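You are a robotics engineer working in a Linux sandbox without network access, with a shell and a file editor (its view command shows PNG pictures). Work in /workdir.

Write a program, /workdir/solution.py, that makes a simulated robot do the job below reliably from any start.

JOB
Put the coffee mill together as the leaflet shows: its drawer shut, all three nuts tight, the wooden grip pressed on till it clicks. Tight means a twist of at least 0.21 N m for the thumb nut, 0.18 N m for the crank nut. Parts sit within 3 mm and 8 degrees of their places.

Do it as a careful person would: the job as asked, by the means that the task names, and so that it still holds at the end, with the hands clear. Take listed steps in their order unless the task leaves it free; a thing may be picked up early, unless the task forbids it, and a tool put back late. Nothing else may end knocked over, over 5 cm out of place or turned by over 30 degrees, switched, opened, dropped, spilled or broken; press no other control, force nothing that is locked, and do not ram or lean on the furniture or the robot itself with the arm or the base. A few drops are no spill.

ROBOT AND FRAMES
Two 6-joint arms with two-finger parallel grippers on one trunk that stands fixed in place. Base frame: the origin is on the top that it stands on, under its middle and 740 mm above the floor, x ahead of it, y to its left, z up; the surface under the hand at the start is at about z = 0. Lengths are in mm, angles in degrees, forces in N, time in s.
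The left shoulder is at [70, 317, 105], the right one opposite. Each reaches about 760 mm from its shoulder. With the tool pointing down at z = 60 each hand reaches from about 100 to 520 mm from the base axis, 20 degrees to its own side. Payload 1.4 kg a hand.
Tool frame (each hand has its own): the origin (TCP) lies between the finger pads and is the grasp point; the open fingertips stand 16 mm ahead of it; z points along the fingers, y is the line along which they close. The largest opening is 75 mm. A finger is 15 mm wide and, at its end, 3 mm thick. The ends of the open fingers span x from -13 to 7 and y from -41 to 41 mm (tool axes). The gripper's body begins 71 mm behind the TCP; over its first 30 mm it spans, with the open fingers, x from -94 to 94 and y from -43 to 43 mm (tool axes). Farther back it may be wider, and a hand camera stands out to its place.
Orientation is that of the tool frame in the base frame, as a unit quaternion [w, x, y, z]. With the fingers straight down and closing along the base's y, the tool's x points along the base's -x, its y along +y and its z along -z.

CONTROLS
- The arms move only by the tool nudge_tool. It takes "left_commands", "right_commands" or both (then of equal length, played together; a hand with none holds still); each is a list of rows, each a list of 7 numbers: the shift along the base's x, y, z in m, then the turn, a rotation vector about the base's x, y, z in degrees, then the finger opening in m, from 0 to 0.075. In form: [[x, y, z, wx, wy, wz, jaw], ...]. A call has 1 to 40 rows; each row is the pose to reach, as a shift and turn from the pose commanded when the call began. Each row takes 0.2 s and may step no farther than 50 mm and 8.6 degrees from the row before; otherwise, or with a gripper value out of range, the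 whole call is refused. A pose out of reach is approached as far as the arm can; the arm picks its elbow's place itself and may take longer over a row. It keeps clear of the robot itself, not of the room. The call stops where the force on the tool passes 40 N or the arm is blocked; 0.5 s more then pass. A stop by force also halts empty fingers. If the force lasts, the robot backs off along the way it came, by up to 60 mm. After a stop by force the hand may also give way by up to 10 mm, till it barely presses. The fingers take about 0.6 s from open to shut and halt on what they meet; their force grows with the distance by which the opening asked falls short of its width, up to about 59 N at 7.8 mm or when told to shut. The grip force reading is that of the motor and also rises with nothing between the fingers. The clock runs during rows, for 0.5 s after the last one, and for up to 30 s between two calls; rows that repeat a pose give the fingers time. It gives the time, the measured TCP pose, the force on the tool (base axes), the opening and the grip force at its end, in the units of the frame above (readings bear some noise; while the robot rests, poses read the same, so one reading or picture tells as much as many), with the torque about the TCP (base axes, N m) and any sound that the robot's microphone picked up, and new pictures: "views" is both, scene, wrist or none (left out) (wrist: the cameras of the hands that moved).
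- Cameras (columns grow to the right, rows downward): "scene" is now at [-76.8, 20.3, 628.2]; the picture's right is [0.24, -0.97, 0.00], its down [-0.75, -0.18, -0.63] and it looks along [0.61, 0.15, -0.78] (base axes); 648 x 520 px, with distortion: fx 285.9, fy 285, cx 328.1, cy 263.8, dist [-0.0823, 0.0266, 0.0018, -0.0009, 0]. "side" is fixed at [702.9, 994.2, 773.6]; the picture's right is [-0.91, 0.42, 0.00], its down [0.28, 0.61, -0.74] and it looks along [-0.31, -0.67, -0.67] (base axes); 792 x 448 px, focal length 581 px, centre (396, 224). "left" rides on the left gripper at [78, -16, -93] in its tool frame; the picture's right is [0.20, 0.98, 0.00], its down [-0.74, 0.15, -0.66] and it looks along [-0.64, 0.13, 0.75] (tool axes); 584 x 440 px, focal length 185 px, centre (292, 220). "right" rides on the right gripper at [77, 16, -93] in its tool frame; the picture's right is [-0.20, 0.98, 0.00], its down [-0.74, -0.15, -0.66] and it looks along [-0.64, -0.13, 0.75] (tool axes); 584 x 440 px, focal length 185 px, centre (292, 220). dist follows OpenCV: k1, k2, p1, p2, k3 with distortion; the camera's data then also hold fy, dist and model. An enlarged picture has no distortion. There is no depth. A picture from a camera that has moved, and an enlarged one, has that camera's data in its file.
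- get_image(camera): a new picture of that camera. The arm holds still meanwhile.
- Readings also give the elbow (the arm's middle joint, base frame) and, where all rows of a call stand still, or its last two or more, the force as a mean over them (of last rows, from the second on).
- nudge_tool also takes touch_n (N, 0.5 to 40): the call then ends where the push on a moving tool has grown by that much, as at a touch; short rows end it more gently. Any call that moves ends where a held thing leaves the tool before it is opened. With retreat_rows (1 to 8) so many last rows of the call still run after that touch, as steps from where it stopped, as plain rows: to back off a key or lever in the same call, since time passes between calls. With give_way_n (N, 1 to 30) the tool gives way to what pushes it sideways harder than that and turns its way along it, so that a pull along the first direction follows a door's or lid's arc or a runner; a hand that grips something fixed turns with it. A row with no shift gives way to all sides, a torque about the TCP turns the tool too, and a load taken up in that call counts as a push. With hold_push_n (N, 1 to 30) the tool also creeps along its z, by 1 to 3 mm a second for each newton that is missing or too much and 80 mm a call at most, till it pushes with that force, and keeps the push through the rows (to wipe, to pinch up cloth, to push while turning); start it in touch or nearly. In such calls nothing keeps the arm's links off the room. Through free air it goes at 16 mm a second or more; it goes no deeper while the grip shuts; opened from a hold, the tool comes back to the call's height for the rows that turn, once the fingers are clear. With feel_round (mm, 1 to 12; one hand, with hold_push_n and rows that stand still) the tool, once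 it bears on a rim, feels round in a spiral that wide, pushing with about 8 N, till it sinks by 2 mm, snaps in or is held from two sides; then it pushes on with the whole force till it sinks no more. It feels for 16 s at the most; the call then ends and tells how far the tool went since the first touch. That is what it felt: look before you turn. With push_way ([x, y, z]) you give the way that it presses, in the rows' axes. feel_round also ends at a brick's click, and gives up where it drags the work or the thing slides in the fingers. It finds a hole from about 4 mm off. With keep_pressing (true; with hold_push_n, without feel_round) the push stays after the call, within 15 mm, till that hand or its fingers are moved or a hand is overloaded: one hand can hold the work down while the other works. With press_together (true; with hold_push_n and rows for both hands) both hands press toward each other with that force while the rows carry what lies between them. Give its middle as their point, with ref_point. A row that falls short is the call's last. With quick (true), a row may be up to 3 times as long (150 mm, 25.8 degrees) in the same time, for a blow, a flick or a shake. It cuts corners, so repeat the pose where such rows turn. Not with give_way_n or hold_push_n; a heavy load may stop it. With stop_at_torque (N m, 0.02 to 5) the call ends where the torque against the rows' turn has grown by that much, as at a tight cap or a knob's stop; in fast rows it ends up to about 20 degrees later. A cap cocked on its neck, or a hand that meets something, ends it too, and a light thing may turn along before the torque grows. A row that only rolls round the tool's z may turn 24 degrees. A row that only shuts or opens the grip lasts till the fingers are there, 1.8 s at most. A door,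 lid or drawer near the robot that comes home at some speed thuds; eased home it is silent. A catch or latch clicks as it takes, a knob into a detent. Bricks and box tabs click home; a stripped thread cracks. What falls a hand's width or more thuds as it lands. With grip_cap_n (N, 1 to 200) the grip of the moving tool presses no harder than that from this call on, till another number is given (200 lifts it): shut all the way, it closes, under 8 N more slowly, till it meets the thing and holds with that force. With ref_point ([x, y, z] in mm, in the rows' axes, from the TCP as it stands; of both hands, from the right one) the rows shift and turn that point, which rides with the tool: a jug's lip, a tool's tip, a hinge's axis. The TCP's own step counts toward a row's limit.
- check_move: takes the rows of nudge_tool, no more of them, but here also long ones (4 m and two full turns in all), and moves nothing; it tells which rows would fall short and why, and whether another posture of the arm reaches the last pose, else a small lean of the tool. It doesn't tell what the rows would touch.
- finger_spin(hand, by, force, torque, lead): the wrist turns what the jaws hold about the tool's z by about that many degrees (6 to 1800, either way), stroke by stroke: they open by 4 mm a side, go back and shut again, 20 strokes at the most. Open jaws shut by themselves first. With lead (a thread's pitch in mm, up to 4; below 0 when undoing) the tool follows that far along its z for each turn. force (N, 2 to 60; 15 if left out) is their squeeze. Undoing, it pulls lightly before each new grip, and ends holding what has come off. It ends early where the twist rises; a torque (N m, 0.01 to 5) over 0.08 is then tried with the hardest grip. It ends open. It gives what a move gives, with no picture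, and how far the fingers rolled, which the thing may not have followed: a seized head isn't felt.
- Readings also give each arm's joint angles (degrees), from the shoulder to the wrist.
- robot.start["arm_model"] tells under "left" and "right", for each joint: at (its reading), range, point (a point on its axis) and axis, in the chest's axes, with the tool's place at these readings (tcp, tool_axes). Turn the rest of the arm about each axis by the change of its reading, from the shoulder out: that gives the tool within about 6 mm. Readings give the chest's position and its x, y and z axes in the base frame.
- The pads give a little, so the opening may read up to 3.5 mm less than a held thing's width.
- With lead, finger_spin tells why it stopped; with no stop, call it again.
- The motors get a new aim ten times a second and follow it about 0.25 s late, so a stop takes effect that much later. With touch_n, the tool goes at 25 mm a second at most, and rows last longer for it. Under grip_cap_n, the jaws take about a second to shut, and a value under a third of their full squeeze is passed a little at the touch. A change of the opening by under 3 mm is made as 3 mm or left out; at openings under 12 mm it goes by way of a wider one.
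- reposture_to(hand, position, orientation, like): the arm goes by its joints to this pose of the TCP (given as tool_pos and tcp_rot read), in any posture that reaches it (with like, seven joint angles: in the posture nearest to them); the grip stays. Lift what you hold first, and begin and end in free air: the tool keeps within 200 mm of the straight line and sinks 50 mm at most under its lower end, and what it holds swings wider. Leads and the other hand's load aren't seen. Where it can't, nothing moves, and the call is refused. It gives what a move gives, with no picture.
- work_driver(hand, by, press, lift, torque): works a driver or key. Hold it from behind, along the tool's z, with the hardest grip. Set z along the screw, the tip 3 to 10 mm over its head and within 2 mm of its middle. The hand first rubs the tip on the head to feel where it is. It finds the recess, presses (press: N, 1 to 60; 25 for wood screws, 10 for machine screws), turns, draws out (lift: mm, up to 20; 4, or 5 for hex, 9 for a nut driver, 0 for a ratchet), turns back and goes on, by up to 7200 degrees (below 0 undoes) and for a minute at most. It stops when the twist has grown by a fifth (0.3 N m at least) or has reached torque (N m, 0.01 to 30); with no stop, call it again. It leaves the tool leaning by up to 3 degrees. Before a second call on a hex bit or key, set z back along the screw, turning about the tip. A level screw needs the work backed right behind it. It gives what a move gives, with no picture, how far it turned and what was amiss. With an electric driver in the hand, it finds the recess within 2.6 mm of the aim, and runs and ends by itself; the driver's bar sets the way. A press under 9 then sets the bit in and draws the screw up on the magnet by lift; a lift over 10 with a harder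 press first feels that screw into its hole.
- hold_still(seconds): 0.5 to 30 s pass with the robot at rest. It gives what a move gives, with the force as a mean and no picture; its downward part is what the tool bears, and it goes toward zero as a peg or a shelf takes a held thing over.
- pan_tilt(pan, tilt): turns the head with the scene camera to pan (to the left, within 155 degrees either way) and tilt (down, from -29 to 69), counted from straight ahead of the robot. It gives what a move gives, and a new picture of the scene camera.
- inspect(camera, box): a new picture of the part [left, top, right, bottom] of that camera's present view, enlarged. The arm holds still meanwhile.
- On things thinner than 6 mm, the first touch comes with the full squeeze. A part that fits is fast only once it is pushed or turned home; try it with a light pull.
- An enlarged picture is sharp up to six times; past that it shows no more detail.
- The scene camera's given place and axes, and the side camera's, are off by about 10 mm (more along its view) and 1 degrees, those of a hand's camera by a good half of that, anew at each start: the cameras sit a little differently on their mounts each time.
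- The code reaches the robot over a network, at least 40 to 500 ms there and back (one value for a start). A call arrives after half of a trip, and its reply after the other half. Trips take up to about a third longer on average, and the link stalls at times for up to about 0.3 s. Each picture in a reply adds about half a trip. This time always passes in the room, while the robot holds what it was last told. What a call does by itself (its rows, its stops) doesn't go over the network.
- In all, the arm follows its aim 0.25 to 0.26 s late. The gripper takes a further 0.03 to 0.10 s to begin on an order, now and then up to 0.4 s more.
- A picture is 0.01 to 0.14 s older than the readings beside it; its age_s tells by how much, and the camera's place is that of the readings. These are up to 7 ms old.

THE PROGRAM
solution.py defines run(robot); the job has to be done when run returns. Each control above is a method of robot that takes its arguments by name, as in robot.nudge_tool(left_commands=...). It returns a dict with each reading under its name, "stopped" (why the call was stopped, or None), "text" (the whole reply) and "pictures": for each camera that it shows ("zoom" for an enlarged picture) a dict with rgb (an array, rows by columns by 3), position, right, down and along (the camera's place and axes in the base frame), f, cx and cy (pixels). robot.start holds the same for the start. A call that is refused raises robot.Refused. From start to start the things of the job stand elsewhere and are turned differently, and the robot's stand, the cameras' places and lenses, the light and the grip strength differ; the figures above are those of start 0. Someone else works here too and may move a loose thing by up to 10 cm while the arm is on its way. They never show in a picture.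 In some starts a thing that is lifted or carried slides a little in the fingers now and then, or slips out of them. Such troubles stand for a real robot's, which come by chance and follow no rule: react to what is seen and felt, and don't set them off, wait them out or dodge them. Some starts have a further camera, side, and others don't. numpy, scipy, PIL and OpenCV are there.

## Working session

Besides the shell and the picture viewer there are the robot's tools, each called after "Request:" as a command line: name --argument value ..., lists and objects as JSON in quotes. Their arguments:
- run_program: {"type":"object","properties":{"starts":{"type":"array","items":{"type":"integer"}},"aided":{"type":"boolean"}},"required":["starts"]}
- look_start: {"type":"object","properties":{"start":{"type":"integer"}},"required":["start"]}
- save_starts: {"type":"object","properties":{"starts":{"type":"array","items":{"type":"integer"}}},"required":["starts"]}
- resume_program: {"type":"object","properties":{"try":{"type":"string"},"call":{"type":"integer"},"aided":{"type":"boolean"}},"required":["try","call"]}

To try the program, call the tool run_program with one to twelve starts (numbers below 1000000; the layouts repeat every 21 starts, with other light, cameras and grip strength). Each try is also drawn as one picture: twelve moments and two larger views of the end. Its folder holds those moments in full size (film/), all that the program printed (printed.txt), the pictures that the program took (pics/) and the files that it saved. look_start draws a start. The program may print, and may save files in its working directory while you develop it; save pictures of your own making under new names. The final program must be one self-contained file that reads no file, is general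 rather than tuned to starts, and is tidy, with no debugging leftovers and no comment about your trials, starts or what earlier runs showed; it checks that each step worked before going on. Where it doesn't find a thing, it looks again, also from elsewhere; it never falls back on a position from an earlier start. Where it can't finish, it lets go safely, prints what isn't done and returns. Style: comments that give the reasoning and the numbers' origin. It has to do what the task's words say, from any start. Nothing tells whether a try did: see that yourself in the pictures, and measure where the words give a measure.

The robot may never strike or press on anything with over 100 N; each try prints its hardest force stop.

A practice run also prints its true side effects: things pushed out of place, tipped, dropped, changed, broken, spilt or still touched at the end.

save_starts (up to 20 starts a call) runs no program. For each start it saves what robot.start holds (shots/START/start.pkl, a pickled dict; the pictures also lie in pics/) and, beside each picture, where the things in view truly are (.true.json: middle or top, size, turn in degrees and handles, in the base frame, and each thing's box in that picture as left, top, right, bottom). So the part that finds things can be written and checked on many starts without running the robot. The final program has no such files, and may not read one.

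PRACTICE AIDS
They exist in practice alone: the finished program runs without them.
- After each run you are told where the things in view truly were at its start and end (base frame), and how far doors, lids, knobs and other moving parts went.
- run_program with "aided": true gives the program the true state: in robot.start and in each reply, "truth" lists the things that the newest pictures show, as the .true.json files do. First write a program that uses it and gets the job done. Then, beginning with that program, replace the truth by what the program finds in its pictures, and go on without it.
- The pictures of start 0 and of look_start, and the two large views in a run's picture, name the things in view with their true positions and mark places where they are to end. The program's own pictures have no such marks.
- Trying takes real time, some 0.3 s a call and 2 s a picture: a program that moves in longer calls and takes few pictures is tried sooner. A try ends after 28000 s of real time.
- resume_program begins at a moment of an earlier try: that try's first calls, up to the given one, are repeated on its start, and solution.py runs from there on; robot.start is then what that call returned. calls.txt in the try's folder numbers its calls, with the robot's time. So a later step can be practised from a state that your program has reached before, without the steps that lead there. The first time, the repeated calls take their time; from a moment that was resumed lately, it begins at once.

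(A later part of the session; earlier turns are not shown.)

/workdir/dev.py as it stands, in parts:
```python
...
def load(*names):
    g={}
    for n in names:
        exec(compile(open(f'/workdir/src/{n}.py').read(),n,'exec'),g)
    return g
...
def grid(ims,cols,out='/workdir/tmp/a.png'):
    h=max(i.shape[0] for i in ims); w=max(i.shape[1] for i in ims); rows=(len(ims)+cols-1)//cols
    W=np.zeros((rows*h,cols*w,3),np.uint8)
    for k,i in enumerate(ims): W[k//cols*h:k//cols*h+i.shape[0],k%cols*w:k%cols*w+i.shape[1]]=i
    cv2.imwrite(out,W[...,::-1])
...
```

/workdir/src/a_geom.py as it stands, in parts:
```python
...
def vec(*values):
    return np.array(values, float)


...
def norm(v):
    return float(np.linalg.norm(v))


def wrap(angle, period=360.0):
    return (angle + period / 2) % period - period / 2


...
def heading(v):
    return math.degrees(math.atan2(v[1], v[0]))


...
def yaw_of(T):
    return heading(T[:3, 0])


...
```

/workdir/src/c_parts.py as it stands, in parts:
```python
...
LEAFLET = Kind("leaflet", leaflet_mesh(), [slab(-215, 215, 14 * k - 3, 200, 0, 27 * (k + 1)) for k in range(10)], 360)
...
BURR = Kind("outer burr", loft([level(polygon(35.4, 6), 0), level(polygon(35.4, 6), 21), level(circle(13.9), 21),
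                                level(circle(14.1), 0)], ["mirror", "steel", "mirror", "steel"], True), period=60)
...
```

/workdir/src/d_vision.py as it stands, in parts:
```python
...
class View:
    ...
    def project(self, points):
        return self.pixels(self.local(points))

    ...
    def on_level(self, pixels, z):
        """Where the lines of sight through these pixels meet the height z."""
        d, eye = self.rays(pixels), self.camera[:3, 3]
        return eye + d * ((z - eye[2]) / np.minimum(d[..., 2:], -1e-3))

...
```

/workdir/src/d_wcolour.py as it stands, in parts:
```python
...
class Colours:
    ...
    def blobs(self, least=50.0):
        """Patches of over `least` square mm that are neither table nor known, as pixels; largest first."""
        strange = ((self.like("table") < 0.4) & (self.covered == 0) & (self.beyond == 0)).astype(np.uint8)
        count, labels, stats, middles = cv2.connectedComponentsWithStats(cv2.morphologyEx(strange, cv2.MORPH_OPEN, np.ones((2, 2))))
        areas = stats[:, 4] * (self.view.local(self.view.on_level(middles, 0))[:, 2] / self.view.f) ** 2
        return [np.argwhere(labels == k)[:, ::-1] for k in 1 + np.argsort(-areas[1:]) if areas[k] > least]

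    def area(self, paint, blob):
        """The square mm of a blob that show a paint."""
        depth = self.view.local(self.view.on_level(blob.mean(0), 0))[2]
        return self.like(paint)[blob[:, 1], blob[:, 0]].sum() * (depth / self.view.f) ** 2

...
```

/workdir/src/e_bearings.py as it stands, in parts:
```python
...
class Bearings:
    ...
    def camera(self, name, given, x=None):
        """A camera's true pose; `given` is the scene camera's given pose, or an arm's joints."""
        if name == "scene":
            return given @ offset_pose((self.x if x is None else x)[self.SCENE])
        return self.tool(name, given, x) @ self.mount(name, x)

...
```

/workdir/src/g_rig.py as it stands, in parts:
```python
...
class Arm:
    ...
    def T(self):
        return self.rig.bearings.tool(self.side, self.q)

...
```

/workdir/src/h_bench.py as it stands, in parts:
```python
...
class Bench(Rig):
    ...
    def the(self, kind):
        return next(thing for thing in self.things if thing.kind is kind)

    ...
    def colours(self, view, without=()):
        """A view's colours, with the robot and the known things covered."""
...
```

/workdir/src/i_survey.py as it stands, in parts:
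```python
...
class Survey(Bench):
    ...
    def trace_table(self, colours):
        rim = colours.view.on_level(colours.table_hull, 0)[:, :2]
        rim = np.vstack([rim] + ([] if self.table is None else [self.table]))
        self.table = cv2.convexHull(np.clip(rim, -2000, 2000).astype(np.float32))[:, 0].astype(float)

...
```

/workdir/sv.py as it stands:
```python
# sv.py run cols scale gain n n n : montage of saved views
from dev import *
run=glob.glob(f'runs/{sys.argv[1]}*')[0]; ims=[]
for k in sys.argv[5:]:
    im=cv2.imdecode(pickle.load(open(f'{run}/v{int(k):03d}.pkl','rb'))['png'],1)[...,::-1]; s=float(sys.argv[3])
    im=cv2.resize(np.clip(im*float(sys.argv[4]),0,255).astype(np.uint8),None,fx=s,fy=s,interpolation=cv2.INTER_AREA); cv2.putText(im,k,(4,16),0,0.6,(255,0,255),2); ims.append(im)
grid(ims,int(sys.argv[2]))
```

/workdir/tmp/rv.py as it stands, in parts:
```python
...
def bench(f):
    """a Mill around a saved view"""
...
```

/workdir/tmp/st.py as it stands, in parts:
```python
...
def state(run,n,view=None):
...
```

```bash
cd /workdir && ./lg 038_start78 "STEP 0" | head -50 | sed 's/\["[a-z]* joints allow[^"]*"//' | cut -c1-200; cat src/i_survey.py | sed -n 1,338p
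```

```text
STEP 0 find the parts #0 0s cpu 1 real 0
 FOUND mill case [ 374.4 -273.1 54.5] 51 v5
 FOUND spindle's block [ 204.9 -144.9 12.8] 34 v7
 > find_all #37 58s cpu 6 
 FOUND spindle's block [ 205.2 -143.7 12.8] 34 v19
 FOUND thrust washer [ 151.2 -197.3 4. ] 0 v19
 FOUND drawer [ 521.4 -328.9 21.8] 146 v20
 FOUND hopper cover [ 636.7 -251.2 8. ] 0 v20
 FOUND grind ring [ 431. -133.5 6. ] 0 v22
 FOUND lock ring [ 370.7 -110.2 4. ] 0 v22
 FOUND crank nut [489.6 -45.8 10.2] 0 v22
 FOUND wooden grip [127.1 -38.3 13.5] 28 v23
 FOUND crank arm [ 579.2 -100.2 14. ] -31 v24
 FOUND thumb nut [267.4 13.7 6.9] 0 v25
 FOUND thumb nut [ 137.8 -270.2 6.9] 0 v26
 FOUND cone burr [ 74.5 -166.8 11. ] 0 v26
 FOUND sleeve [ 16.7 -142.8 13.5] 0 v27
 > confirm #47 58s cpu 13 drawer
 sight_loose v28 #49 drawer right => fit(0.74 n549 s1.1 [ 1.3 -3.3 0.8 0.1 -0.2 0. ]) 
 FOUND hopper [ 477.9 -468. 29.1] 138 v30
 > confirm #53 80s cpu 14 grind ring
 sight_loose v32 #55 grind ring right => fit(0.58 n363 s1.1 [ 1.8 1.3 0.2 0.1 -0.1 -6.5]) 
 !! #89 152s nudge_tool stopped in row 4 (right hand): the force on the tool passed its limit at 52 N (the readings are from after the stop); the commanded pose is now th
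 !! #103 188s nudge_tool stopped in row 27 (right hand): the force on the tool passed its limit at 40 N (the readings are from after the stop); the commanded pose is now 
 TROUBLE #148 276s not found: outer burr ['survey', 'w', 'find_all']
 > find_all #179 321s cpu 35 
 FOUND spindle's block [ 205.8 -143.9 12.8] 34 v101
 FOUND thrust washer [ 151.5 -197.1 4. ] 0 v101
 FOUND drawer [ 520.8 -330.7 21.8] 146 v102
 FOUND hopper cover [ 636.5 -253.6 8. ] 0 v102
 FOUND grind ring [ 431.5 -134.8 6. ] 0 v104
 FOUND lock ring [ 371.4 -111.2 4. ] 0 v104
 FOUND crank nut [490.6 -47.5 10.2] 0 v104
 FOUND wooden grip [128.2 -38. 13.5] 28 v105
 FOUND crank arm [ 579.9 -102.4 14. ] -31 v106
 FOUND thumb nut [268.8 13.2 6.9] 0 v107
 FOUND thumb nut [ 137.8 -270. 6.9] 0 v108
 FOUND cone burr [ 74.9 -166.3 11. ] 0 v108
 FOUND sleeve [ 17.3 -142. 13.5] 0 v109
 > confirm #189 321s cpu 42 drawer
 sight_loose v110 #191 drawer right => fit(0.75 n550 s1.7 [ 2.8 -2.5 0.1 -0. -0.4 0.1]) 
 FOUND hopper [ 477.3 -469.3 29.1] 137 v112
 > confirm #196 343s cpu 43 grind ring
 sight_loose v115 #198 grind ring right => fit(0.57 n363 s0.9 [ 1.5 1.4 0.5 0.1 -0.1 3.7]) 
 > confirm #201 351s cpu 45 thumb nut
 sight_loose v118 #203 thumb nut left => fit(0.67 n307 s0.6 [ 1.3 2.1 -0.2 0. 0. -1.4]) 
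 !! #228 408s nudge_tool stopped in row 35 (right hand): the force on the tool passed its limit at 53 N (the readings are from after the stop); the commanded pose is now 
 TROUBLE #277 508s not found: outer burr ['survey', 'w', 'find_all']
 > find_all #308 552s cpu 61 
 FOUND spindle's block [ 206.3 -143.9 12.8] 34 v174


# --------------------------------------------------------------------------------------
# Finding the things.
# --------------------------------------------------------------------------------------

WANTED = (LEAFLET, CASE, BLOCK, DRAWER, HOPPER, CRANK, COVER, BURR, GRIND_RING, GRIP, THUMB_NUT, THUMB_NUT,
          CRANK_NUT, LOCK_RING, CONE, SLEEVE, WASHER)


def parked(side, azimuth):
    """Drawn back and up, over everything but the leaflet."""
    return pose(ARM_FOOT[side] * (1, 1, 0) + 190 * along(azimuth) + 270 * Z, tool_rot(azimuth, 45))


class Survey(Bench):
    def __init__(self, robot):
        super().__init__(robot)
        self.table = None           # the table's outline, as far as it has been seen
        self.refuted = []           # faint finds that a closer look didn't bear out

    def missing(self):
        kinds = list(WANTED)
        for thing in self.things:
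            if thing.kind in kinds and not thing.unsure:
                kinds.remove(thing.kind)
        return kinds

    def surroundings(self):
        """The wall behind the leaflet, and a ceiling over whatever hasn't been found yet."""
        blocks = []
        missing = [kind for kind in self.missing() if kind is not LEAFLET]
        if missing:
            tallest = max(SPINDLE_IN_BLOCK + SPINDLE_LENGTH if kind is BLOCK else kind.height for kind in missing)
            blocks.append(placed_blocks([slab(-2000, 2000, -2000, 2000, 0, tallest)], np.eye(4)))
        if LEAFLET not in self.missing():
            T = self.the(LEAFLET).T
            edge = max(((self.table - T[:2, 3]) @ T[:2, 1]).max(), LEAFLET.blocks[0, 1] * 2)
            blocks.append(placed_blocks([slab(-2000, 2000, edge, edge + 500, 0, 2000)], T))
        return blocks

    def on_table(self, points):
        """How far inside the table's outline these points lie."""
        sides = np.roll(self.table, -1, 0) - self.table
        inward = np.c_[-sides[:, 1], sides[:, 0]] / np.linalg.norm(sides, axis=1, keepdims=True)
        return ((np.atleast_2d(points)[:, None, :2] - self.table) * inward).sum(2).min(1)

    def trace_table(self, colours):
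        rim = colours.view.on_level(colours.table_hull, 0)[:, :2]
        rim = np.vstack([rim] + ([] if self.table is None else [self.table]))
        self.table = cv2.convexHull(np.clip(rim, -2000, 2000).astype(np.float32))[:, 0].astype(float)

    def park(self, *arms, avoid=None):
        """Out of the scene camera's way, and clear of the balls to avoid: straight ahead, or as near to that as may be."""
        for arm in arms or self.arms.values():
            room, outward = self.room(arm), np.sign(ARM_FOOT[arm.side][1])

            def clearance(T):
                if avoid is None:
                    return min(room.at(T, 75), 35)
                return min(room.at(T, 75), 35, least_gap(self.arm_balls(arm.side, solve_arm(arm.side, T), 75), avoid) - 25)

            T = max((parked(arm.side, outward * azimuth) for azimuth in (5, 18, 32, -10, 48, 65, 85, 105)), key=clearance)
            if apart(T, arm.T)[0] > 15:
                self.travel(arm, T)

    @staticmethod
    def lay(thing, view, fit):
        """Take a thing's place from a fit. A camera's aim is good to 0.15 degrees on the head and
        0.6 on a hand, which tells the more the flatter it looks across the table."""
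        thing.lying = on_the_table(view, thing.kind, fit.T, thing.lying)
        sight = thing.middle - view.camera[:3, 3]
        thing.doubt = 2 + math.radians(0.15 if view.name == "scene" else 0.6) * (sight @ sight) / abs(sight[2])

    def identify(self, colours, blob, kinds, toppled=False):
        """Which of these kinds shows on this blob, by its colours and then by its edges. Gives the thing or None."""
        view, guesses = colours.view, []
        for kind in set(kinds):
            if colours.area(kind.paint, blob) > 0.2 * kind.paint_area:
                for stance in kind.stances[:None if toppled else 1]:
                    guesses += [(score, kind, T) for score, T in colours.guess(kind, stance, blob)[:3] if score > 0.25]
        guesses.sort(key=lambda guess: -guess[0])
        best, found = 1.15, None
        for score, kind, T in guesses[:6]:
            if score < guesses[0][0] - 0.25:
                continue
            thing = Thing(kind, T, self)
            slide = 1.5 + kind.radius / 15
            prior = self.bearings.doubt(view, thing.placed, thing.middle) * 0.25 + spread((slide, slide, 0.3), (0.2, 0.2, 6))
            fit = locate(view, kind.mesh, T, prior, thing.middle, self.others_than(near=thing.middle),
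                         (0, -6, 6) if kind.radius > 40 and T[2, 2] > 0.9 else (0,), 3)
            score, shown = colours.agreement(kind.mesh, fit.T)
            self.note(kind, fit, score, shown)
            if fit.cover > 0.35 and score[0] > 0.4 and shown[0] > 0.35 and fit.cover + score[0] > best:
                self.lay(thing, view, fit)
                best, found = fit.cover + score[0], thing
                # The corner of a half hidden thing can pass for a small one with a merit of up to 1.3.
                thing.faint = best < 1.38 or shown[0] < 0.8
                refuted = any(other.kind is kind and norm(other.middle - thing.middle) < 15 for other in self.refuted)
                if thing.faint and refuted or shown[0] < (0.45 if best > 1.45 else 0.65):
                    found = None
        return found

    def find_leaflet(self, colours):
        """It is too like the wall to be told by its colour, so its foot is looked for."""
        view, best, found = colours.view, 1.2, None
        bare = colours.like("table")
        for T in colours.straight_feet(420):
            fit = locate(view, LEAFLET.mesh, T, spread((12, 5, 8), (0.6, 0.6, 2), T), tries=3)
            # The fit may catch on the printed frame, so it only tells the place along the foot's line.
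            T = shifted(T, T[:3, 0] * (T[:3, 0] @ (on_the_table(view, LEAFLET, fit.T, T) - T)[:3, 3]))
            # A strip of table lies before its foot; behind the board none shows.
            front, face = (view.project(apply(T, [(x, y, z) for x in range(-200, 201, 10) for y, z in rows]))
                           for rows in ([(-20, 0)], [(10, 17), (35, 60), (70, 120), (130, 225)]))
            free = view.sample(front, 1 - colours.covered) * view.inside(front)
            score = (view.sample(front, bare) * free).sum() / (free.sum() + 3) - 3 * view.sample(face, bare).mean()
            self.note(LEAFLET, fit, [score], [free.mean()])
            if fit.cover > 0.45 and fit.cover + score > best:
                best, found = fit.cover + score, Thing(LEAFLET, T, self)
        if found:
            self.things.append(found)
            self.cover(colours, found)

    def note(self, *a):
        pass

    def adopt(self, thing):
        self.things.append(thing)
        if thing.kind is CASE:
            self.bearings.forget_case(thing.lying, 20, 3)
        if thing.kind is BLOCK and not any(other.kind is SPINDLE for other in self.things):
            self.things.append(Thing(SPINDLE, shifted(thing.T, SPINDLE_IN_BLOCK * Z), self))

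    def search(self, name, kinds=WANTED, toppled=False):
        """Look for the missing ones of these kinds with a camera. Gives the wide picture's colours."""
        wide = self.colours(self.look(name))
        if name == "scene":
            self.trace_table(wide)
        if LEAFLET in kinds and LEAFLET in self.missing():
            self.find_leaflet(wide)
        tried = []
        while True:
            wanted = [kind for kind in self.missing() if kind in kinds and kind is not LEAFLET]
            blobs = [(blob, wide.view.on_level(blob.mean(0), 0)) for blob in wide.blobs()] if wanted else []
            blobs = [(blob, p) for blob, p in blobs if all(norm(p - before) > 12 for before in tried)
                     and min(norm(p - foot) for foot in ARM_FOOT.values()) < 900 and norm(p - wide.view.camera[:3, 3]) < wide.view.f * 4.5
                     and any(wide.area(kind.paint, blob) > 0.1 * kind.paint_area for kind in wanted)]
            if not blobs or len(tried) > 40:
                return wide
            blob, p = blobs[0]
            tried.append(p)
            close = self.colours(self.look(name, wide.view.on_level(blob, 10), 25))
            for blob in close.blobs():
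                # What touches the picture's edge gets a picture of its own.
                mine = close.view.inside(blob, 12).all() or norm(close.view.on_level(blob.mean(0), 0) - p) < 40
                while mine and len(blob) > 30:
                    thing = self.identify(close, blob, [kind for kind in wanted if kind in self.missing()], toppled)
                    if not thing:
                        break
                    self.adopt(thing)
                    self.cover(wide, thing)
                    self.cover(close, thing)
                    blob = blob[close.covered[blob[:, 1], blob[:, 0]] == 0]

    def viewpoints(self, arm, target, distances):
        """Tool poses from which the hand camera sees a point above its fingers, nearest first."""
        room, eye = self.room(arm), self.bearings.mount(arm.side)[:3, 3]
        bearing = heading(target - ARM_FOOT[arm.side])
        for distance in distances:
            found = []
            for swing, down, skew in itertools.product((0, -35, 35, -70, 70), (30, 42, 54, 66, 78), (0, -25, 25)):
                R = tool_rot(bearing + swing + skew, 80 - down)
                T = pose(target - distance * rz(bearing + swing) @ ry(down)[:, 0] - R @ eye, R)
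                if slack(arm.side, T) > 5 and room.at(T, 75) > 22:
                    ray = np.linspace(apply(T, eye), target, 40)[:-3]
                    if gaps_to(room.solids, np.c_[ray, np.zeros(len(ray))]).min() > 5:
                        found.append(T)
            if found:
                yield found

    def calibrate(self, arm, count=5):
        """Sight the case from postures as unlike each other as may be."""
        target = apply(self.the(CASE).T, (0, 0, 92))
        rings = self.viewpoints(arm, target, (210, 270, 340, 420, 510, 610, 720))
        poses = [T for ring_ in itertools.islice(rings, 2) for T in ring_]
        joints = np.array([solve_arm(arm.side, T) for T in poses]).reshape(-1, 6) * (1, 1, 1, 1, 1, 0.6)
        done, unlike = 0, -np.abs(joints - np.median(joints, 0)).sum(1) if poses else []
        for attempt in range(min(len(poses), count + 4)):
            k = int(np.argmax(unlike))
            distances = np.linalg.norm(joints - joints[k], axis=1)
            unlike = np.minimum(unlike, distances) if attempt else distances
            try:
                self.travel(arm, poses[k])
            except Trouble:
                continue
            done += self.sight_case(arm.side) is not None
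            if done == count:
                break
        if done < 2:
            raise Trouble(f"the {arm.side} hand's camera can't make out the case")

    def go_and_see(self, target, distances):
        """Bring a hand camera to where it sees a point, steeply and from near by. Gives that arm, or None."""
        options = [(norm(T[:3, 3] - target) + 200 * abs(T[2, 2] + 0.9), arm, T) for arm in self.arms.values()
                   if not arm.held for T in next(self.viewpoints(arm, target, distances), [])]
        for _, arm, T in sorted(options, key=lambda option: option[0])[:3]:
            try:
                self.travel(arm, T)
                return arm
            except Trouble:
                continue
        return None

    def find_all(self, toppled=False):
        """Search till nothing is missing: with the scene camera, then with the hands behind whatever hid the table from it."""
        ticks = np.arange(-900, 900, 25.0)
        cells = np.array([(x, y, 8) for x in ticks for y in ticks])
        reach = np.min([np.linalg.norm(cells - foot, axis=1) for foot in ARM_FOOT.values()], 0)
        cells = cells[(reach < 800) & (reach > 65) & (self.on_table(cells) > 10)]
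        cells = cells[gaps_to(self.room(self.arms["left"]).solids, np.c_[cells, np.full(len(cells), 8)]).min(1) > 0]
        # The parts were laid out around the case, so the cells near it are the likeliest.
        unseen = np.exp(-np.linalg.norm(cells - self.the(CASE).middle, axis=1) / 250)

        def sweep(name):
            wide = self.search(name, toppled=toppled)
            at = wide.view.project(cells)
            near = wide.view.inside(at) & (wide.view.local(cells)[:, 2] > 20) & (np.linalg.norm(wide.view.local(cells), axis=1) < wide.view.f * 4)
            # A blob that wasn't recognised stays worth another look.
            unseen[near] *= 1 - 0.9 * wide.view.sample(at[near], wide.like("table") * (1 - wide.covered))

        sweep("scene")
        for _ in range(30):
            glimpsed = next((thing for thing in self.things if (thing.faint or thing.doubt > 9) and (thing.loose or thing.kind is BLOCK)), None)
            if glimpsed:
                arm = self.confirm(glimpsed)
            elif self.missing():
                nearness = np.exp(-(np.linalg.norm(cells[:, None] - cells, axis=2) / 50) ** 2).astype(np.float32)
                k = int(np.argmax(unseen * (nearness @ unseen)))
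                unseen *= 1 - 0.6 * nearness[k]
                arm = self.go_and_see(cells[k], (260, 340, 430, 530))
            else:
                return
            if arm and self.missing():
                sweep(arm.side)
                if self.missing():
                    self.park(arm)
                    sweep("scene")
        if self.missing():
            raise Trouble("not found: " + ", ".join(kind.name for kind in self.missing()))

    def confirm(self, thing):
        """Take a closer look at what was seen faintly or from afar. Gives the arm that looked, or None."""
        arm = self.go_and_see(thing.middle, (220, 280, 340))
        seen = arm and self.sight_loose(thing, arm.side)
        if seen:
            self.lay(thing, *seen)
            if thing.kind is BLOCK and self.the(SPINDLE).in_block:
                self.the(SPINDLE).lying = shifted(thing.T, SPINDLE_IN_BLOCK * Z)
        elif arm and thing.faint:
            self.refuted.append(thing)
            self.forget(thing)
        thing.faint, thing.doubt = False, min(thing.doubt, 9)
        return arm

    def forget(self, thing):
        """The spindle is found by its block, so the two are forgotten together."""
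        pair = (BLOCK, SPINDLE) if thing.kind in (BLOCK, SPINDLE) and self.the(SPINDLE).in_block else ()
        self.things = [other for other in self.things if other is not thing and other.kind not in pair]

    def find_case(self, name):
        """Sight the case, which may have been nudged or even moved."""
        for shift, turn, least in ((0.3, 0.2, 0.45), (4, 3, 0.5), (35, 10, 0.55)):
            before = self.bearings.P.copy()
            self.bearings.loosen_case(shift, turn)
            if self.sight_case(name, least):
                return True
            self.bearings.P = before
        return False

    def check_things(self):
        """Someone else works here too: see that no bare table shows where a thing was, and find what has gone."""
        view = self.look("scene")
        bare = Colours(view, self.table_tints["scene"]).like("table")
        for thing in [thing for thing in self.things if thing.loose or thing.kind in (CASE, BLOCK)]:
            points, paints, shown = patches(view, thing.kind.mesh, thing.T, self.others_than(thing, near=thing.middle), 80)
            at = view.project(apply(thing.T, points[shown & (paints != "mirror")]))
            at = at[view.sample(at, view.blind) == 0]
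            if len(at) < 12 or view.sample(at, bare).mean() < (0.1 if thing.kind is CASE else 0.25 if thing.kind.radius > 25 else 0.5):
                continue
            if thing.kind is CASE:
                self.find_case("scene")
                continue
            seen = thing.loose and self.sight_loose(thing, "scene")
            if seen:
                self.lay(thing, *seen)
            else:
                self.forget(thing)
        if self.missing():
            self.search("scene", toppled=True)
        if self.missing() or any(thing.faint for thing in self.things if thing.loose):
            self.park()
            self.find_all(toppled=True)

    def look_round(self, kind, *others):
        """Find one big thing, if need be with the head turned; others are taken along."""
        pan, tilt = self.robot.start["head pan, tilt"]
        self.search("scene", (kind, *others))
        for aside, up in ((20, 8), (-20, 8), (45, 0), (-45, 0), (0, 20)):
            if kind in self.missing():
                self.turn_head(pan + aside, tilt - up)
                self.search("scene", (kind,))
                self.turn_head(pan, tilt)
        if kind in self.missing():
            raise Trouble(f"the {kind.name} isn't in sight")

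    def survey(self):
        for arm in self.arms.values():
            if not self.things and arm.T[2, 3] < 240:
                arm.line(shifted(arm.T, 20 * Z))
                arm.follow([arm.true_q, solve_arm(arm.side, parked(arm.side, arm.q[0]))], rest=1)
            for jaw in (45, 75):
                arm.grip(jaw)
                self.sight_fingers(arm)
        self.look_round(LEAFLET, CASE)
        self.park()
        self.look_round(CASE, BLOCK)
        self.sight_case("scene")
        for arm in sorted(self.arms.values(), key=lambda arm: norm(ARM_FOOT[arm.side] - self.the(CASE).middle)):
            self.calibrate(arm)
            self.park(arm)
        # The scene camera's place is better known now, so what it saw is looked at anew.
        self.sight_case("scene")
        leaflet = self.the(LEAFLET)
        self.things, self.table, self.refuted = [self.the(CASE)], None, []
        self.search("scene", (LEAFLET,))
        if LEAFLET in self.missing():
            self.things.append(leaflet)
        self.find_all()
```

```bash
cd /workdir && grep "^#8[5-9] \|^#10[0-3] \|^#22[5-8] " runs/038_start78/replies.txt | sed 's/"[a-z]* joints allow[^"]*"//; s/the force on the tool passed its limit//; s/(the readings are from after the stop); the commanded pose is now the measured one//' | cut -c1-330; cat tmp/sv.py | head -30; ./py tmp/sv.py 3 0.7 1.0 "" 038_start78:18,24,29,31,33,36 
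```

```text
#85 135.5 [227] inspect ['right', 4] [] None
#86 139.3 [230] nudge_tool [12] [] ('right', [248.3, -265.0, 272.4], [0.0, -1.0, 2.1], 75.1, 0.0, [9.8, -38.2, 0.0, 102.5, 70.4, 89.3, 0.7])
#87 139.3 [231] inspect ['scene', 4] [] None
#88 150.6 [244] nudge_tool [40] [] ('right', [-5.9, -501.7, 330.4], [1.9, -0.8, 3.2], 75.1, 0.1, [-80.2, -28.8, 0.0, 88.5, 84.9, 111.1, -73.7])
#89 152.1 [247] nudge_tool [13] [, 'stops so far: 1, the hardest at 52 N', 'stopped in row 4 (right hand):  at 52 N '] ('right', [-0.5, -508.8, 324.9], [3.3, 0.5, 3.4], 75.1, 0.1, [-87.6, -31.5, 0.0, 90.9, 79.4, 99.4, -74.8])
#100 174.7 [272] inspect ['left', 4] [] None
#101 179.0 [275] nudge_tool [14] [, 'stops so far: 1, the hardest at 52 N'] ('left', [245.9, 265.4, 272.8], [-0.4, -1.2, 2.4], 75.1, 0.1, [9.5, -38.6, 0.0, 102.5, 70.7, 88.8, 0.3])
#102 179.0 [277] inspect ['scene', 4] [] None
#103 187.7 [285] nudge_tool [32] [, 'stops so far: 2, the hardest at 52 N', 'stopped in row 27 (right hand):  at 40 N '] ('right', [-7.7, -466.7, 248.3], [-0.1, 0.9, -1.8], 75.1, 0.1, [-93.4, -30.2, 0.0, 100.8, 80.8, 107.8, -9.4])
#225 394.8 [533] inspect ['right', 4] [] None
#226 398.5 [535] nudge_tool [11] [, 'stops so far: 2, the hardest at 52 N'] ('right', [246.4, -263.4, 272.1], [-1.0, 1.5, 1.5], 75.1, 0.0, [10.5, -38.2, 0.0, 102.4, 70.8, 89.6, 1.2])
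#227 398.5 [536] inspect ['scene', 4] [] None
#228 408.1 [543] nudge_tool [40] [, 'stops so far: 3, the hardest at 53 N', 'stopped in row 35 (right hand):  at 53 N '] ('right', [-51.4, -473.1, 237.8], [5.6, 2.2, 4.3], 74.8, 0.0, [-90.8, -34.9, 0.0, 113.9, 66.5, 132.3, 5.2])
"""sv.py cols scale gain kinds(comma, substring; - for none; prefix ! = true pose) run:1,2 ..."""
from tmp.fake import *
from dev import draw,grid,loadview
K={k.name:k for k in g.values() if isinstance(k,Kind)}
def tp(t):
    k,off=NAMES[t['name']]; return k,flat(*t['centre'][:2],t['yaw'],t['foot_top_z'][0])@pose((*off,0))
if __name__=='__main__':
    cols,scale,gain,kinds=int(sys.argv[1]),float(sys.argv[2]),float(sys.argv[3]),sys.argv[4]; ims=[]
    for a in sys.argv[5:]:
        run,ids=a.split(':')
        for i in ids.split(','):
            v=loadview(g,f'runs/{run}/v{int(i):03d}.pkl')
            th=[tp(t) for t in v.d['truth'] if t['name'] in NAMES] if kinds[0]=='!' else [(K[n],T) for n,T in v.d['things']]
            im=draw(g,v,[(k.mesh,T) for k,T in th if any(w in k.name for w in kinds.lstrip('!').split(','))],scale,gain=gain)
            cv2.putText(im,f'{run[4:]}:{i}',(4,14),0,0.5,(255,255,0),1); ims.append(im)
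    grid(ims,cols)Traceback (most recent call last):
  File "/workdir/tmp/sv.py", line 13, in <module>
    th=[tp(t) for t in v.d['truth'] if t['name'] in NAMES] if kinds[0]=='!' else [(K[n],T) for n,T in v.d['things']]
                                                              ~~~~~^^^
IndexError: string index out of range
```

```bash
cd /workdir && ./py - <<'EOF'
import pickle
for n in range(17,100):
    d=pickle.load(open(f'runs/038_start78/v{n:03d}.pkl','rb'))
    if any(t['name']=='outer burr' for t in d['truth'] or []): print(n,d['name'],round(d['f']),end='; ')
EOF
./py tmp/sv.py 2 0.9 1.0 - 038_start78:18,29,31,33
```

```text
17 scene 257; 18 scene 257; 19 scene 1630; 20 scene 1559; 21 scene 1553; 22 scene 1604; 23 scene 1618; 24 scene 1567; 25 scene 1617; 26 scene 1609; 27 scene 1593; 28 right 479; 29 right 185; 30 right 464; 31 scene 257; 32 right 1006; 33 right 185; 34 scene 257; 35 right 185; 36 right 1112; 37 scene 257; 38 right 185; 39 scene 257; 40 right 185; 41 right 828; 42 scene 257; 43 right 185; 44 right 494; 45 scene 257; 46 left 185; 47 left 1112; 48 left 1111; 49 scene 257; 50 right 185; 51 scene 257; 52 right 185; 53 scene 257; 54 right 185; 55 right 1018; 56 scene 257; 57 left 185; 58 scene 257; 59 right 185; 60 scene 257; 61 right 185; 62 right 1042; 63 scene 257; 64 left 185; 65 left 422; 66 scene 257; 67 right 185; 68 scene 257; 69 right 185; 70 scene 257; 71 right 185; 72 right 913; 73 scene 257; 74 right 185; 75 right 919; 76 scene 257; 77 right 185; 78 scene 257; 79 right 185; 80 right 1111; 81 scene 257; 82 left 185; 83 scene 257; 84 left 651; 85 left 526; 86 right 629; 87 right 504; 88 scene 257; 89 scene 257; 90 scene 1594; 91 right 542; 92 right 566; 93 right 309; 94 right 333; 95 right 330; 96 left 434; 97 left 329; 98 scene 1594;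 99 scene 257; 
```

View /workdir/tmp/a.png

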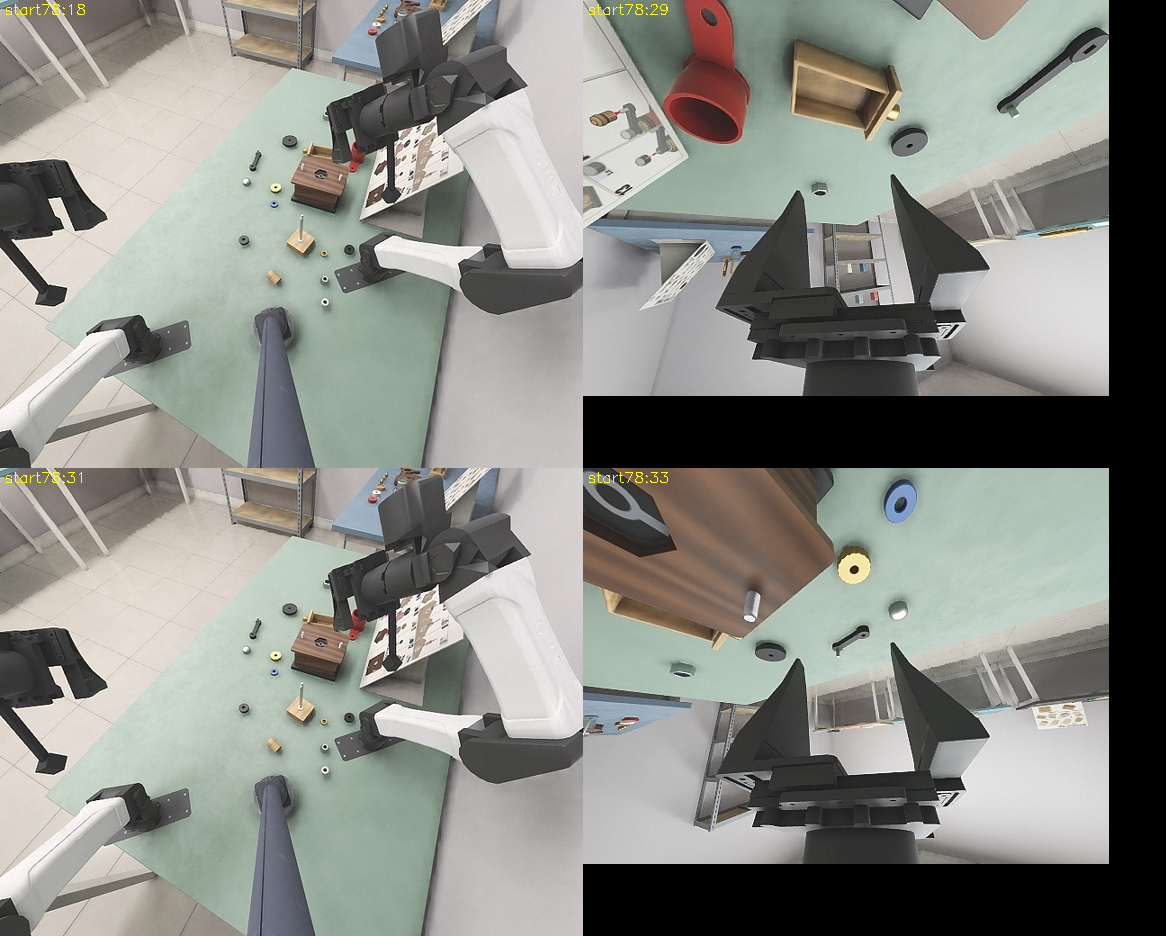

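```bash
cd /workdir && cat src/d_wcolour.py | sed -n 1,110p; cat tmp/rv.py
```

```text
# --------------------------------------------------------------------------------------
# Colour. Light and colour cast differ from camera to camera, so a pixel's tint (log red/green,
# log blue/green, log green) is counted from the table's. Each paint is the box of tints that
# its faces were measured to have.
# --------------------------------------------------------------------------------------

DARK = ((0.07, 0.07, -1.6), (0.15, 0.15, -0.45))
PALE_WOOD = ((0.20, -0.27, -0.8), (0.40, -0.12, 0.4))
YELLOW = ((0.10, -0.60, -0.8), (0.38, -0.25, 0.7))
PAINTS = {"table": ((-0.02, -0.03, -1.0), (0.035, 0.035, 0.5)),
          "black": DARK, "iron": DARK, "plinth": DARK,
          "steel": ((0.07, 0.07, -0.3), (0.14, 0.14, 0.6)),
          "mirror": ((-0.02, -0.02, -1.0), (0.045, 0.045, -0.25)),      # bright steel mirrors the table in its sides
          "white": ((0.065, -0.02, -0.5), (0.14, 0.06, 0.6)),
          "beech": PALE_WOOD, "oak": PALE_WOOD,
          "brass": YELLOW, "bronze": YELLOW,
          "walnut": ((0.22, -0.14, -1.4), (0.45, 0.03, -0.25)),
          "red": ((0.50, -0.02, -1.7), (1.20, 0.15, -0.4)),
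          "blue": ((-0.40, 0.30, -0.9), (-0.05, 0.80, 0.3))}
TINT_BLUR = vec(0.03, 0.03, 0.15)


def tints(view):
    logs = np.log(cv2.GaussianBlur(view.rgb.astype(np.float32), (0, 0), 1.0) + 6)
    return np.dstack([logs[..., 0] - logs[..., 1], logs[..., 2] - logs[..., 1], logs[..., 1]])


def table_tint(view):
    """The table is the greenest of the picture's common tints."""
    tint = tints(view)[::4, ::4].reshape(-1, 3)
    counts, reds, blues = np.histogram2d(tint[:, 0], tint[:, 1], 100, [[-0.5, 0.5], [-0.6, 0.4]])
    counts = ndimage.gaussian_filter(counts, 1.5)
    peaks = np.argwhere((counts == ndimage.maximum_filter(counts, 7)) & (counts > 0.06 * counts.max()))
    red, blue = peaks[peaks.sum(1).argmin()]
    return np.median(tint[np.abs(tint[:, :2] - (reds[red], blues[blue]) - 0.005).max(1) < 0.03], 0)


def fill(mask, view, points, faces=None, grow=0.0):
    """Mark where a mesh, or else the hull of some points, shows in a view, `grow` mm wider."""
    local = view.local(points)
    ahead = local[:, 2] > 15
    if ahead.sum() < 3:
        return
    at = np.round(np.clip(view.pixels(local), -5000, 5000)).astype(np.int32)
    width = int(min(2 * grow * view.f / np.median(local[ahead, 2]), 200))
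    for corners in [cv2.convexHull(at[ahead])] if faces is None else at[faces[ahead[faces].all(1)]]:
        cv2.fillConvexPoly(mask, corners, 1)
        if width > 1:
            cv2.polylines(mask, [corners], True, 1, width)


class Colours:
    """What the pixels of a view look like. Those of `covered` tell nothing, since the robot or a
    known thing shows there; those of `beyond` lie past the table's edge."""

    def __init__(self, view, table):
        self.view, self.tint, self._likeness = view, tints(view) - table, {}
        # The table is brighter in some places than in others.
        sample = self.tint[::6, ::6].reshape(-1, 3)
        self.tint[..., 2] -= np.median(np.r_[np.zeros(300), sample[np.abs(sample[:, :2]).max(1) < 0.04, 2]])
        self.covered, self.beyond = view.blind.copy(), np.ones_like(view.blind)
        green = cv2.findNonZero(cv2.morphologyEx((self.like("table") > 0.7).astype(np.uint8), cv2.MORPH_OPEN, np.ones((7, 7))))
        self.table_hull = np.zeros((0, 2), np.int32) if green is None else cv2.convexHull(green)[:, 0]
        if len(self.table_hull):
            cv2.fillConvexPoly(self.beyond, self.table_hull, 0)

    def like(self, paint):
        if PAINTS[paint] not in self._likeness:
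            low, high = np.array(PAINTS[paint], np.float32)
            out = np.maximum(np.maximum(low - self.tint, self.tint - high), 0) / TINT_BLUR.astype(np.float32)
            self._likeness[PAINTS[paint]] = np.exp(-0.5 * np.einsum("ijk,ijk->ij", out, out))
        return self._likeness[PAINTS[paint]]

    def blobs(self, least=50.0):
        """Patches of over `least` square mm that are neither table nor known, as pixels; largest first."""
        strange = ((self.like("table") < 0.4) & (self.covered == 0) & (self.beyond == 0)).astype(np.uint8)
        count, labels, stats, middles = cv2.connectedComponentsWithStats(cv2.morphologyEx(strange, cv2.MORPH_OPEN, np.ones((2, 2))))
        areas = stats[:, 4] * (self.view.local(self.view.on_level(middles, 0))[:, 2] / self.view.f) ** 2
        return [np.argwhere(labels == k)[:, ::-1] for k in 1 + np.argsort(-areas[1:]) if areas[k] > least]

    def area(self, paint, blob):
        """The square mm of a blob that show a paint."""
        depth = self.view.local(self.view.on_level(blob.mean(0), 0))[2]
        return self.like(paint)[blob[:, 1], blob[:, 0]].sum() * (depth / self.view.f) ** 2

    def agreement(self, mesh, T, shifts=((0, 0),)):
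        """How well a mesh's paints show where it is drawn, with bare table around it: up to 1, for
        each of these shifts in pixels. Also the share of it that is in sight."""
        view = self.view
        points, paints, _ = patches(view, mesh, T, count=70)
        known = np.isin(paints, list(PAINTS))
        inner, paints = view.project(apply(T, points[known])), paints[known]
        hull = cv2.convexHull(np.clip(view.project(apply(T, mesh.points)), -5000, 5000).astype(np.float32))[:, 0]
        if len(inner) < 5 or len(hull) < 3:
            return np.zeros(len(shifts)), np.zeros(len(shifts))
        ends = np.cumsum(np.linalg.norm(hull - np.roll(hull, 1, 0), axis=1))
        outer = np.column_stack([np.interp(np.arange(32) / 32 * ends[-1], ends, hull[:, k], period=ends[-1]) for k in (0, 1)])
        away = outer - outer.mean(0)
        lengths = np.linalg.norm(away, axis=1, keepdims=True) + 1e-9
        outer += away / lengths * (2 + 0.12 * lengths.mean())

        def looked_up(at):
            spots = np.round(at + np.asarray(shifts)[:, None]).astype(int)
            x, y = np.clip(spots, 0, view.size.astype(int) - 1).transpose(2, 0, 1)
            return x, y, view.inside(spots, 0) & (self.covered[y, x] == 0)

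        x, y, open_ = looked_up(inner)
        own = np.zeros(x.shape)
from tmp.fake import *
def bench(f):
    """a Mill around a saved view"""
    v=dev.loadview(g,f); d=v.d; b=Mill.__new__(Mill); b.robot=None; b.refuted=[]; b.shunned=[]; b.table=None; b.bearings=Bearings(d['mounts']); b.bearings.x=d['x'].copy(); b.bearings.P=d['P'].astype(float)
    b.arms={s:Arm(s,b) for s in SIDES}
    for s,a in b.arms.items(): a.q=d['q'][s]; a.gap=d['gap'][s]
    K={k.name:k for k in g.values() if isinstance(k,Kind)}; b.things=[Thing(K[n],T,b) for n,T in d['things']]
    run=os.path.dirname(f); b.table_tints={}
    for x in sorted(glob.glob(run+'/v0[0-3]?.pkl')):
        w=dev.loadview(g,x)
        if w.name not in b.table_tints and w.f<300: b.table_tints[w.name]=table_tint(w)
    b.blank_arms(v); b.look=lambda *a,**k:v; b.given=lambda n:v.given
    return b,v
```

```bash
cd /workdir && cat > tmp/t1.py <<'EOF'
from tmp.rv import *
ims=[]
for n in (18,29,33):
    b,v=bench('runs/038_start78/v%03d.pkl'%n); c=b.colours(v)
    im=v.rgb.copy(); im[c.covered>0]=im[c.covered>0]//2+np.uint8([100,0,0]); im[c.beyond>0]=im[c.beyond>0]//2+np.uint8([0,0,100])
    for bl in c.blobs():
        p=v.on_level(bl.mean(0),0); im[bl[:,1],bl[:,0]]=(255,255,0)
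        if norm(p[:2]-(737,-454))<90: print(n,p,len(bl),c.area(BURR.paint,bl),BURR.paint,BURR.paint_area,norm(p-v.camera[:3,3]),v.f*4.5)
    print(n,v.project(np.array([[737,-454,11.]])))
    ims.append(im[...,::-1].copy())
    if n==18:
        b.trace_table(c); print(b.table.round(),b.the(LEAFLET).T[:2,3],yaw_of(b.the(LEAFLET).T)); T=b.the(LEAFLET).T; print(((b.table - T[:2, 3]) @ T[:2, 1]), (vec(0,-508)-T[:2,3])@T[:2,1], LEAFLET.blocks)
dev.grid(ims,3)
EOF
./py tmp/t1.py
```

```text
18 [[364.02 127.9 ]]
[[ 293. -820.]
 [ 907. -712.]
 [ 917. -707.]
 [ 990. -637.]
 [1160. -473.]
 [1170. -443.]
 [1165. -432.]
 [1112. -377.]
 [ 193.  538.]
 [ 179.  536.]
 [ 176.  533.]
 [ -71.  288.]
 [-223.  132.]
 [-272.   -7.]
 [-340. -207.]
 [-336. -212.]
 [-330. -218.]
 [ 134. -676.]
 [ 226. -767.]] [ 387.2  -483.35] 142.0
[ 323.24 -140.14 -149.73 -250.06 -483.55 -513.83 -519.53 -530.21 -685.47 -675.06 -671.23 -325.61 -109.41   30.64  229.85  231.11  232.19  307.61  322.43] 257.80946283221476 [[  0.   98.5 215.  101.5   0.    0.   27. ]
 [  0.  105.5 215.   94.5   0.    0.   54. ]
 [  0.  112.5 215.   87.5   0.    0.   81. ]
 [  0.  119.5 215.   80.5   0.    0.  108. ]
 [  0.  126.5 215.   73.5   0.    0.  135. ]
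 [  0.  133.5 215.   66.5   0.    0.  162. ]
 [  0.  140.5 215.   59.5   0.    0.  189. ]
 [  0.  147.5 215.   52.5   0.    0.  216. ]
 [  0.  154.5 215.   45.5   0.    0.  243. ]
 [  0.  161.5 215.   38.5   0.    0.  270. ]]
29 [ 742.95 -471.01    0.  ] 20 2.057584343474898e-05 steel 440.3000858186809 431.09530597903984 833.85
29 [ 792.84 -474.9     0.  ] 10 0.1394719346320058 steel 440.3000858186809 473.8516330408975 833.85
29 [[263.54 208.63]]
33 [[108.17 224.35]]
```

View /workdir/tmp/a.png

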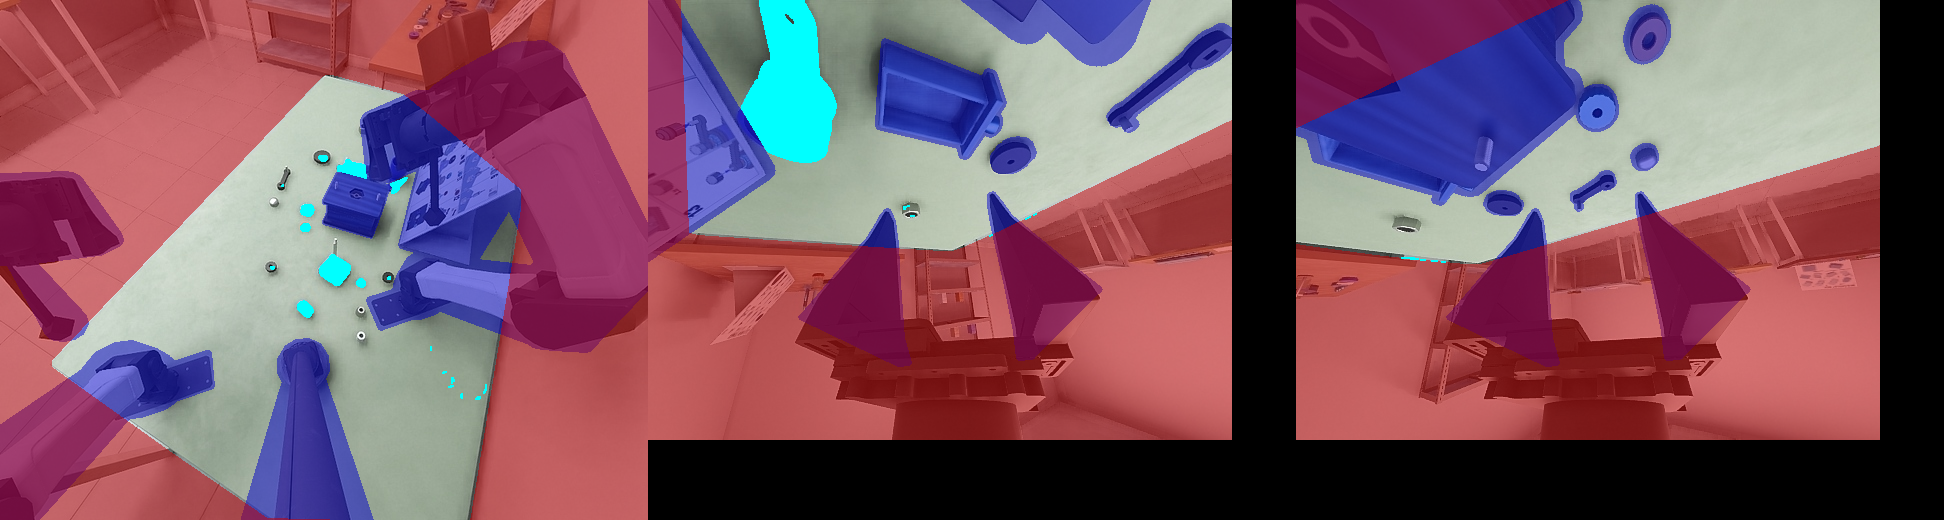

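```bash
cd /workdir && grep "^#22[0-2] " runs/038_start65/replies.txt | sed 's/"[a-z]* joints allow[^"]*"//; s/the commanded pose is now the measured one//' | cut -c1-330; cat tmp/st.py; cat > tmp/t1.py <<'EOF'
from tmp.st import *
import glob
for s in (64,73,76,68,70,71,80,65,67,69,84):
    b=state(f'038_start{s}',1,None) if 0 else g['load_state'](f'/workdir/runs/038_start{s}/state_1.pkl',type('R',(),{})())
    T=b.the(LEAFLET).T; sides=np.roll(b.table,-1,0)-b.table; L=np.linalg.norm(sides,axis=1); out=np.c_[sides[:,1],-sides[:,0]]/L[:,None]
    ang=np.array([wrap(heading(o)-heading(T[:2,1])) for o in out])
    print(s,'leaf',T[:2,3],round(yaw_of(T)),'edge max %.0f'%((b.table-T[:2,3])@T[:2,1]).max(),[(round(a),round(l),round((p-T[:2,3])@o)) for a,l,p,o in zip(ang,L,b.table,out) if abs(a)<50 and l>60], 'long',[(round(a),round(l)) for a,l in zip(ang,L) if l>300])
EOF
./py tmp/t1.py
```

```text
#220 336.3 [526] nudge_tool [11] [] ('left', [247.2, 265.6, 269.1], [0.2, -0.2, 1.1], 45.6, 0.0, [8.8, -39.2, 0.0, 104.0, 69.6, 87.2, -3.5])
#221 338.5 [528] nudge_tool [16] [, 'the right forearm leant on something, up to 46 N', 'hardest press of base, trunk or arm so far: 43 N', 'stops so far: 1', 'stopped in row 7 (right hand): the arm was blocked (forearm on something outside); '] ('right', [202.3, -171.1, 238.2], [0.3, -0.5, 0.1], 22.1, 0.0, [33.4, -36.4, 0.0, 10
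#222 339.3 [529] nudge_tool [1] [, 'hardest press of base, trunk or arm so far: 43 N', 'stops so far: 1'] ('left', [247.1, 265.5, 269.2], [-0.4, -0.7, -0.5], 45.6, 0.1, [8.8, -39.3, 0.0, 104.0, 69.6, 87.2, -3.5])
"""offline use of saved states"""
from tmp.fake import *
class U(pickle.Unpickler):
    def persistent_load(s,n):
        sh={n:v for n,v in g.items() if isinstance(v,(Kind,type))}
        for k,gs in GRASPS.items(): sh.update({'%s/%d'%(k.name,i):x for i,x in enumerate(gs+SHIFTS.get(k,[]))})
        return sh.get(n)
def state(run,n,view=None):
    b=U(open(f'/workdir/runs/{run}/state_{n}.pkl','rb')).load()[0]; b.refuted=[]
    for t in b.things: t.faint=False
    if view:
        d=pickle.load(open(f'/workdir/runs/{run}/v{view:03d}.pkl','rb')); left=list(b.things)
        for nm,T in d['things']:
            t=min((t for t in left if t.kind.name==nm),key=lambda t:norm(t.T-T)); left.remove(t)
            if t.seat is None: t.lying=T
    return b
def D(x): return x and '(%s lean %.0f w%.0f sc %.0f %s %s)'%(x.side,math.degrees(math.acos(np.clip(-x.grasp.tool[2,2],-1,1))),x.grasp.width,x.score,x.extra if np.isscalar(x.extra) else '',[t.kind.name for t in x.blockers])Traceback (most recent call last):
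  File "/workdir/tmp/t1.py", line 4, in <module>
    b=state(f'038_start{s}',1,None) if 0 else g['load_state'](f'/workdir/runs/038_start{s}/state_1.pkl',type('R',(),{})())
                                              ~^^^^^^^^^^^^^^
KeyError: 'load_state'
```

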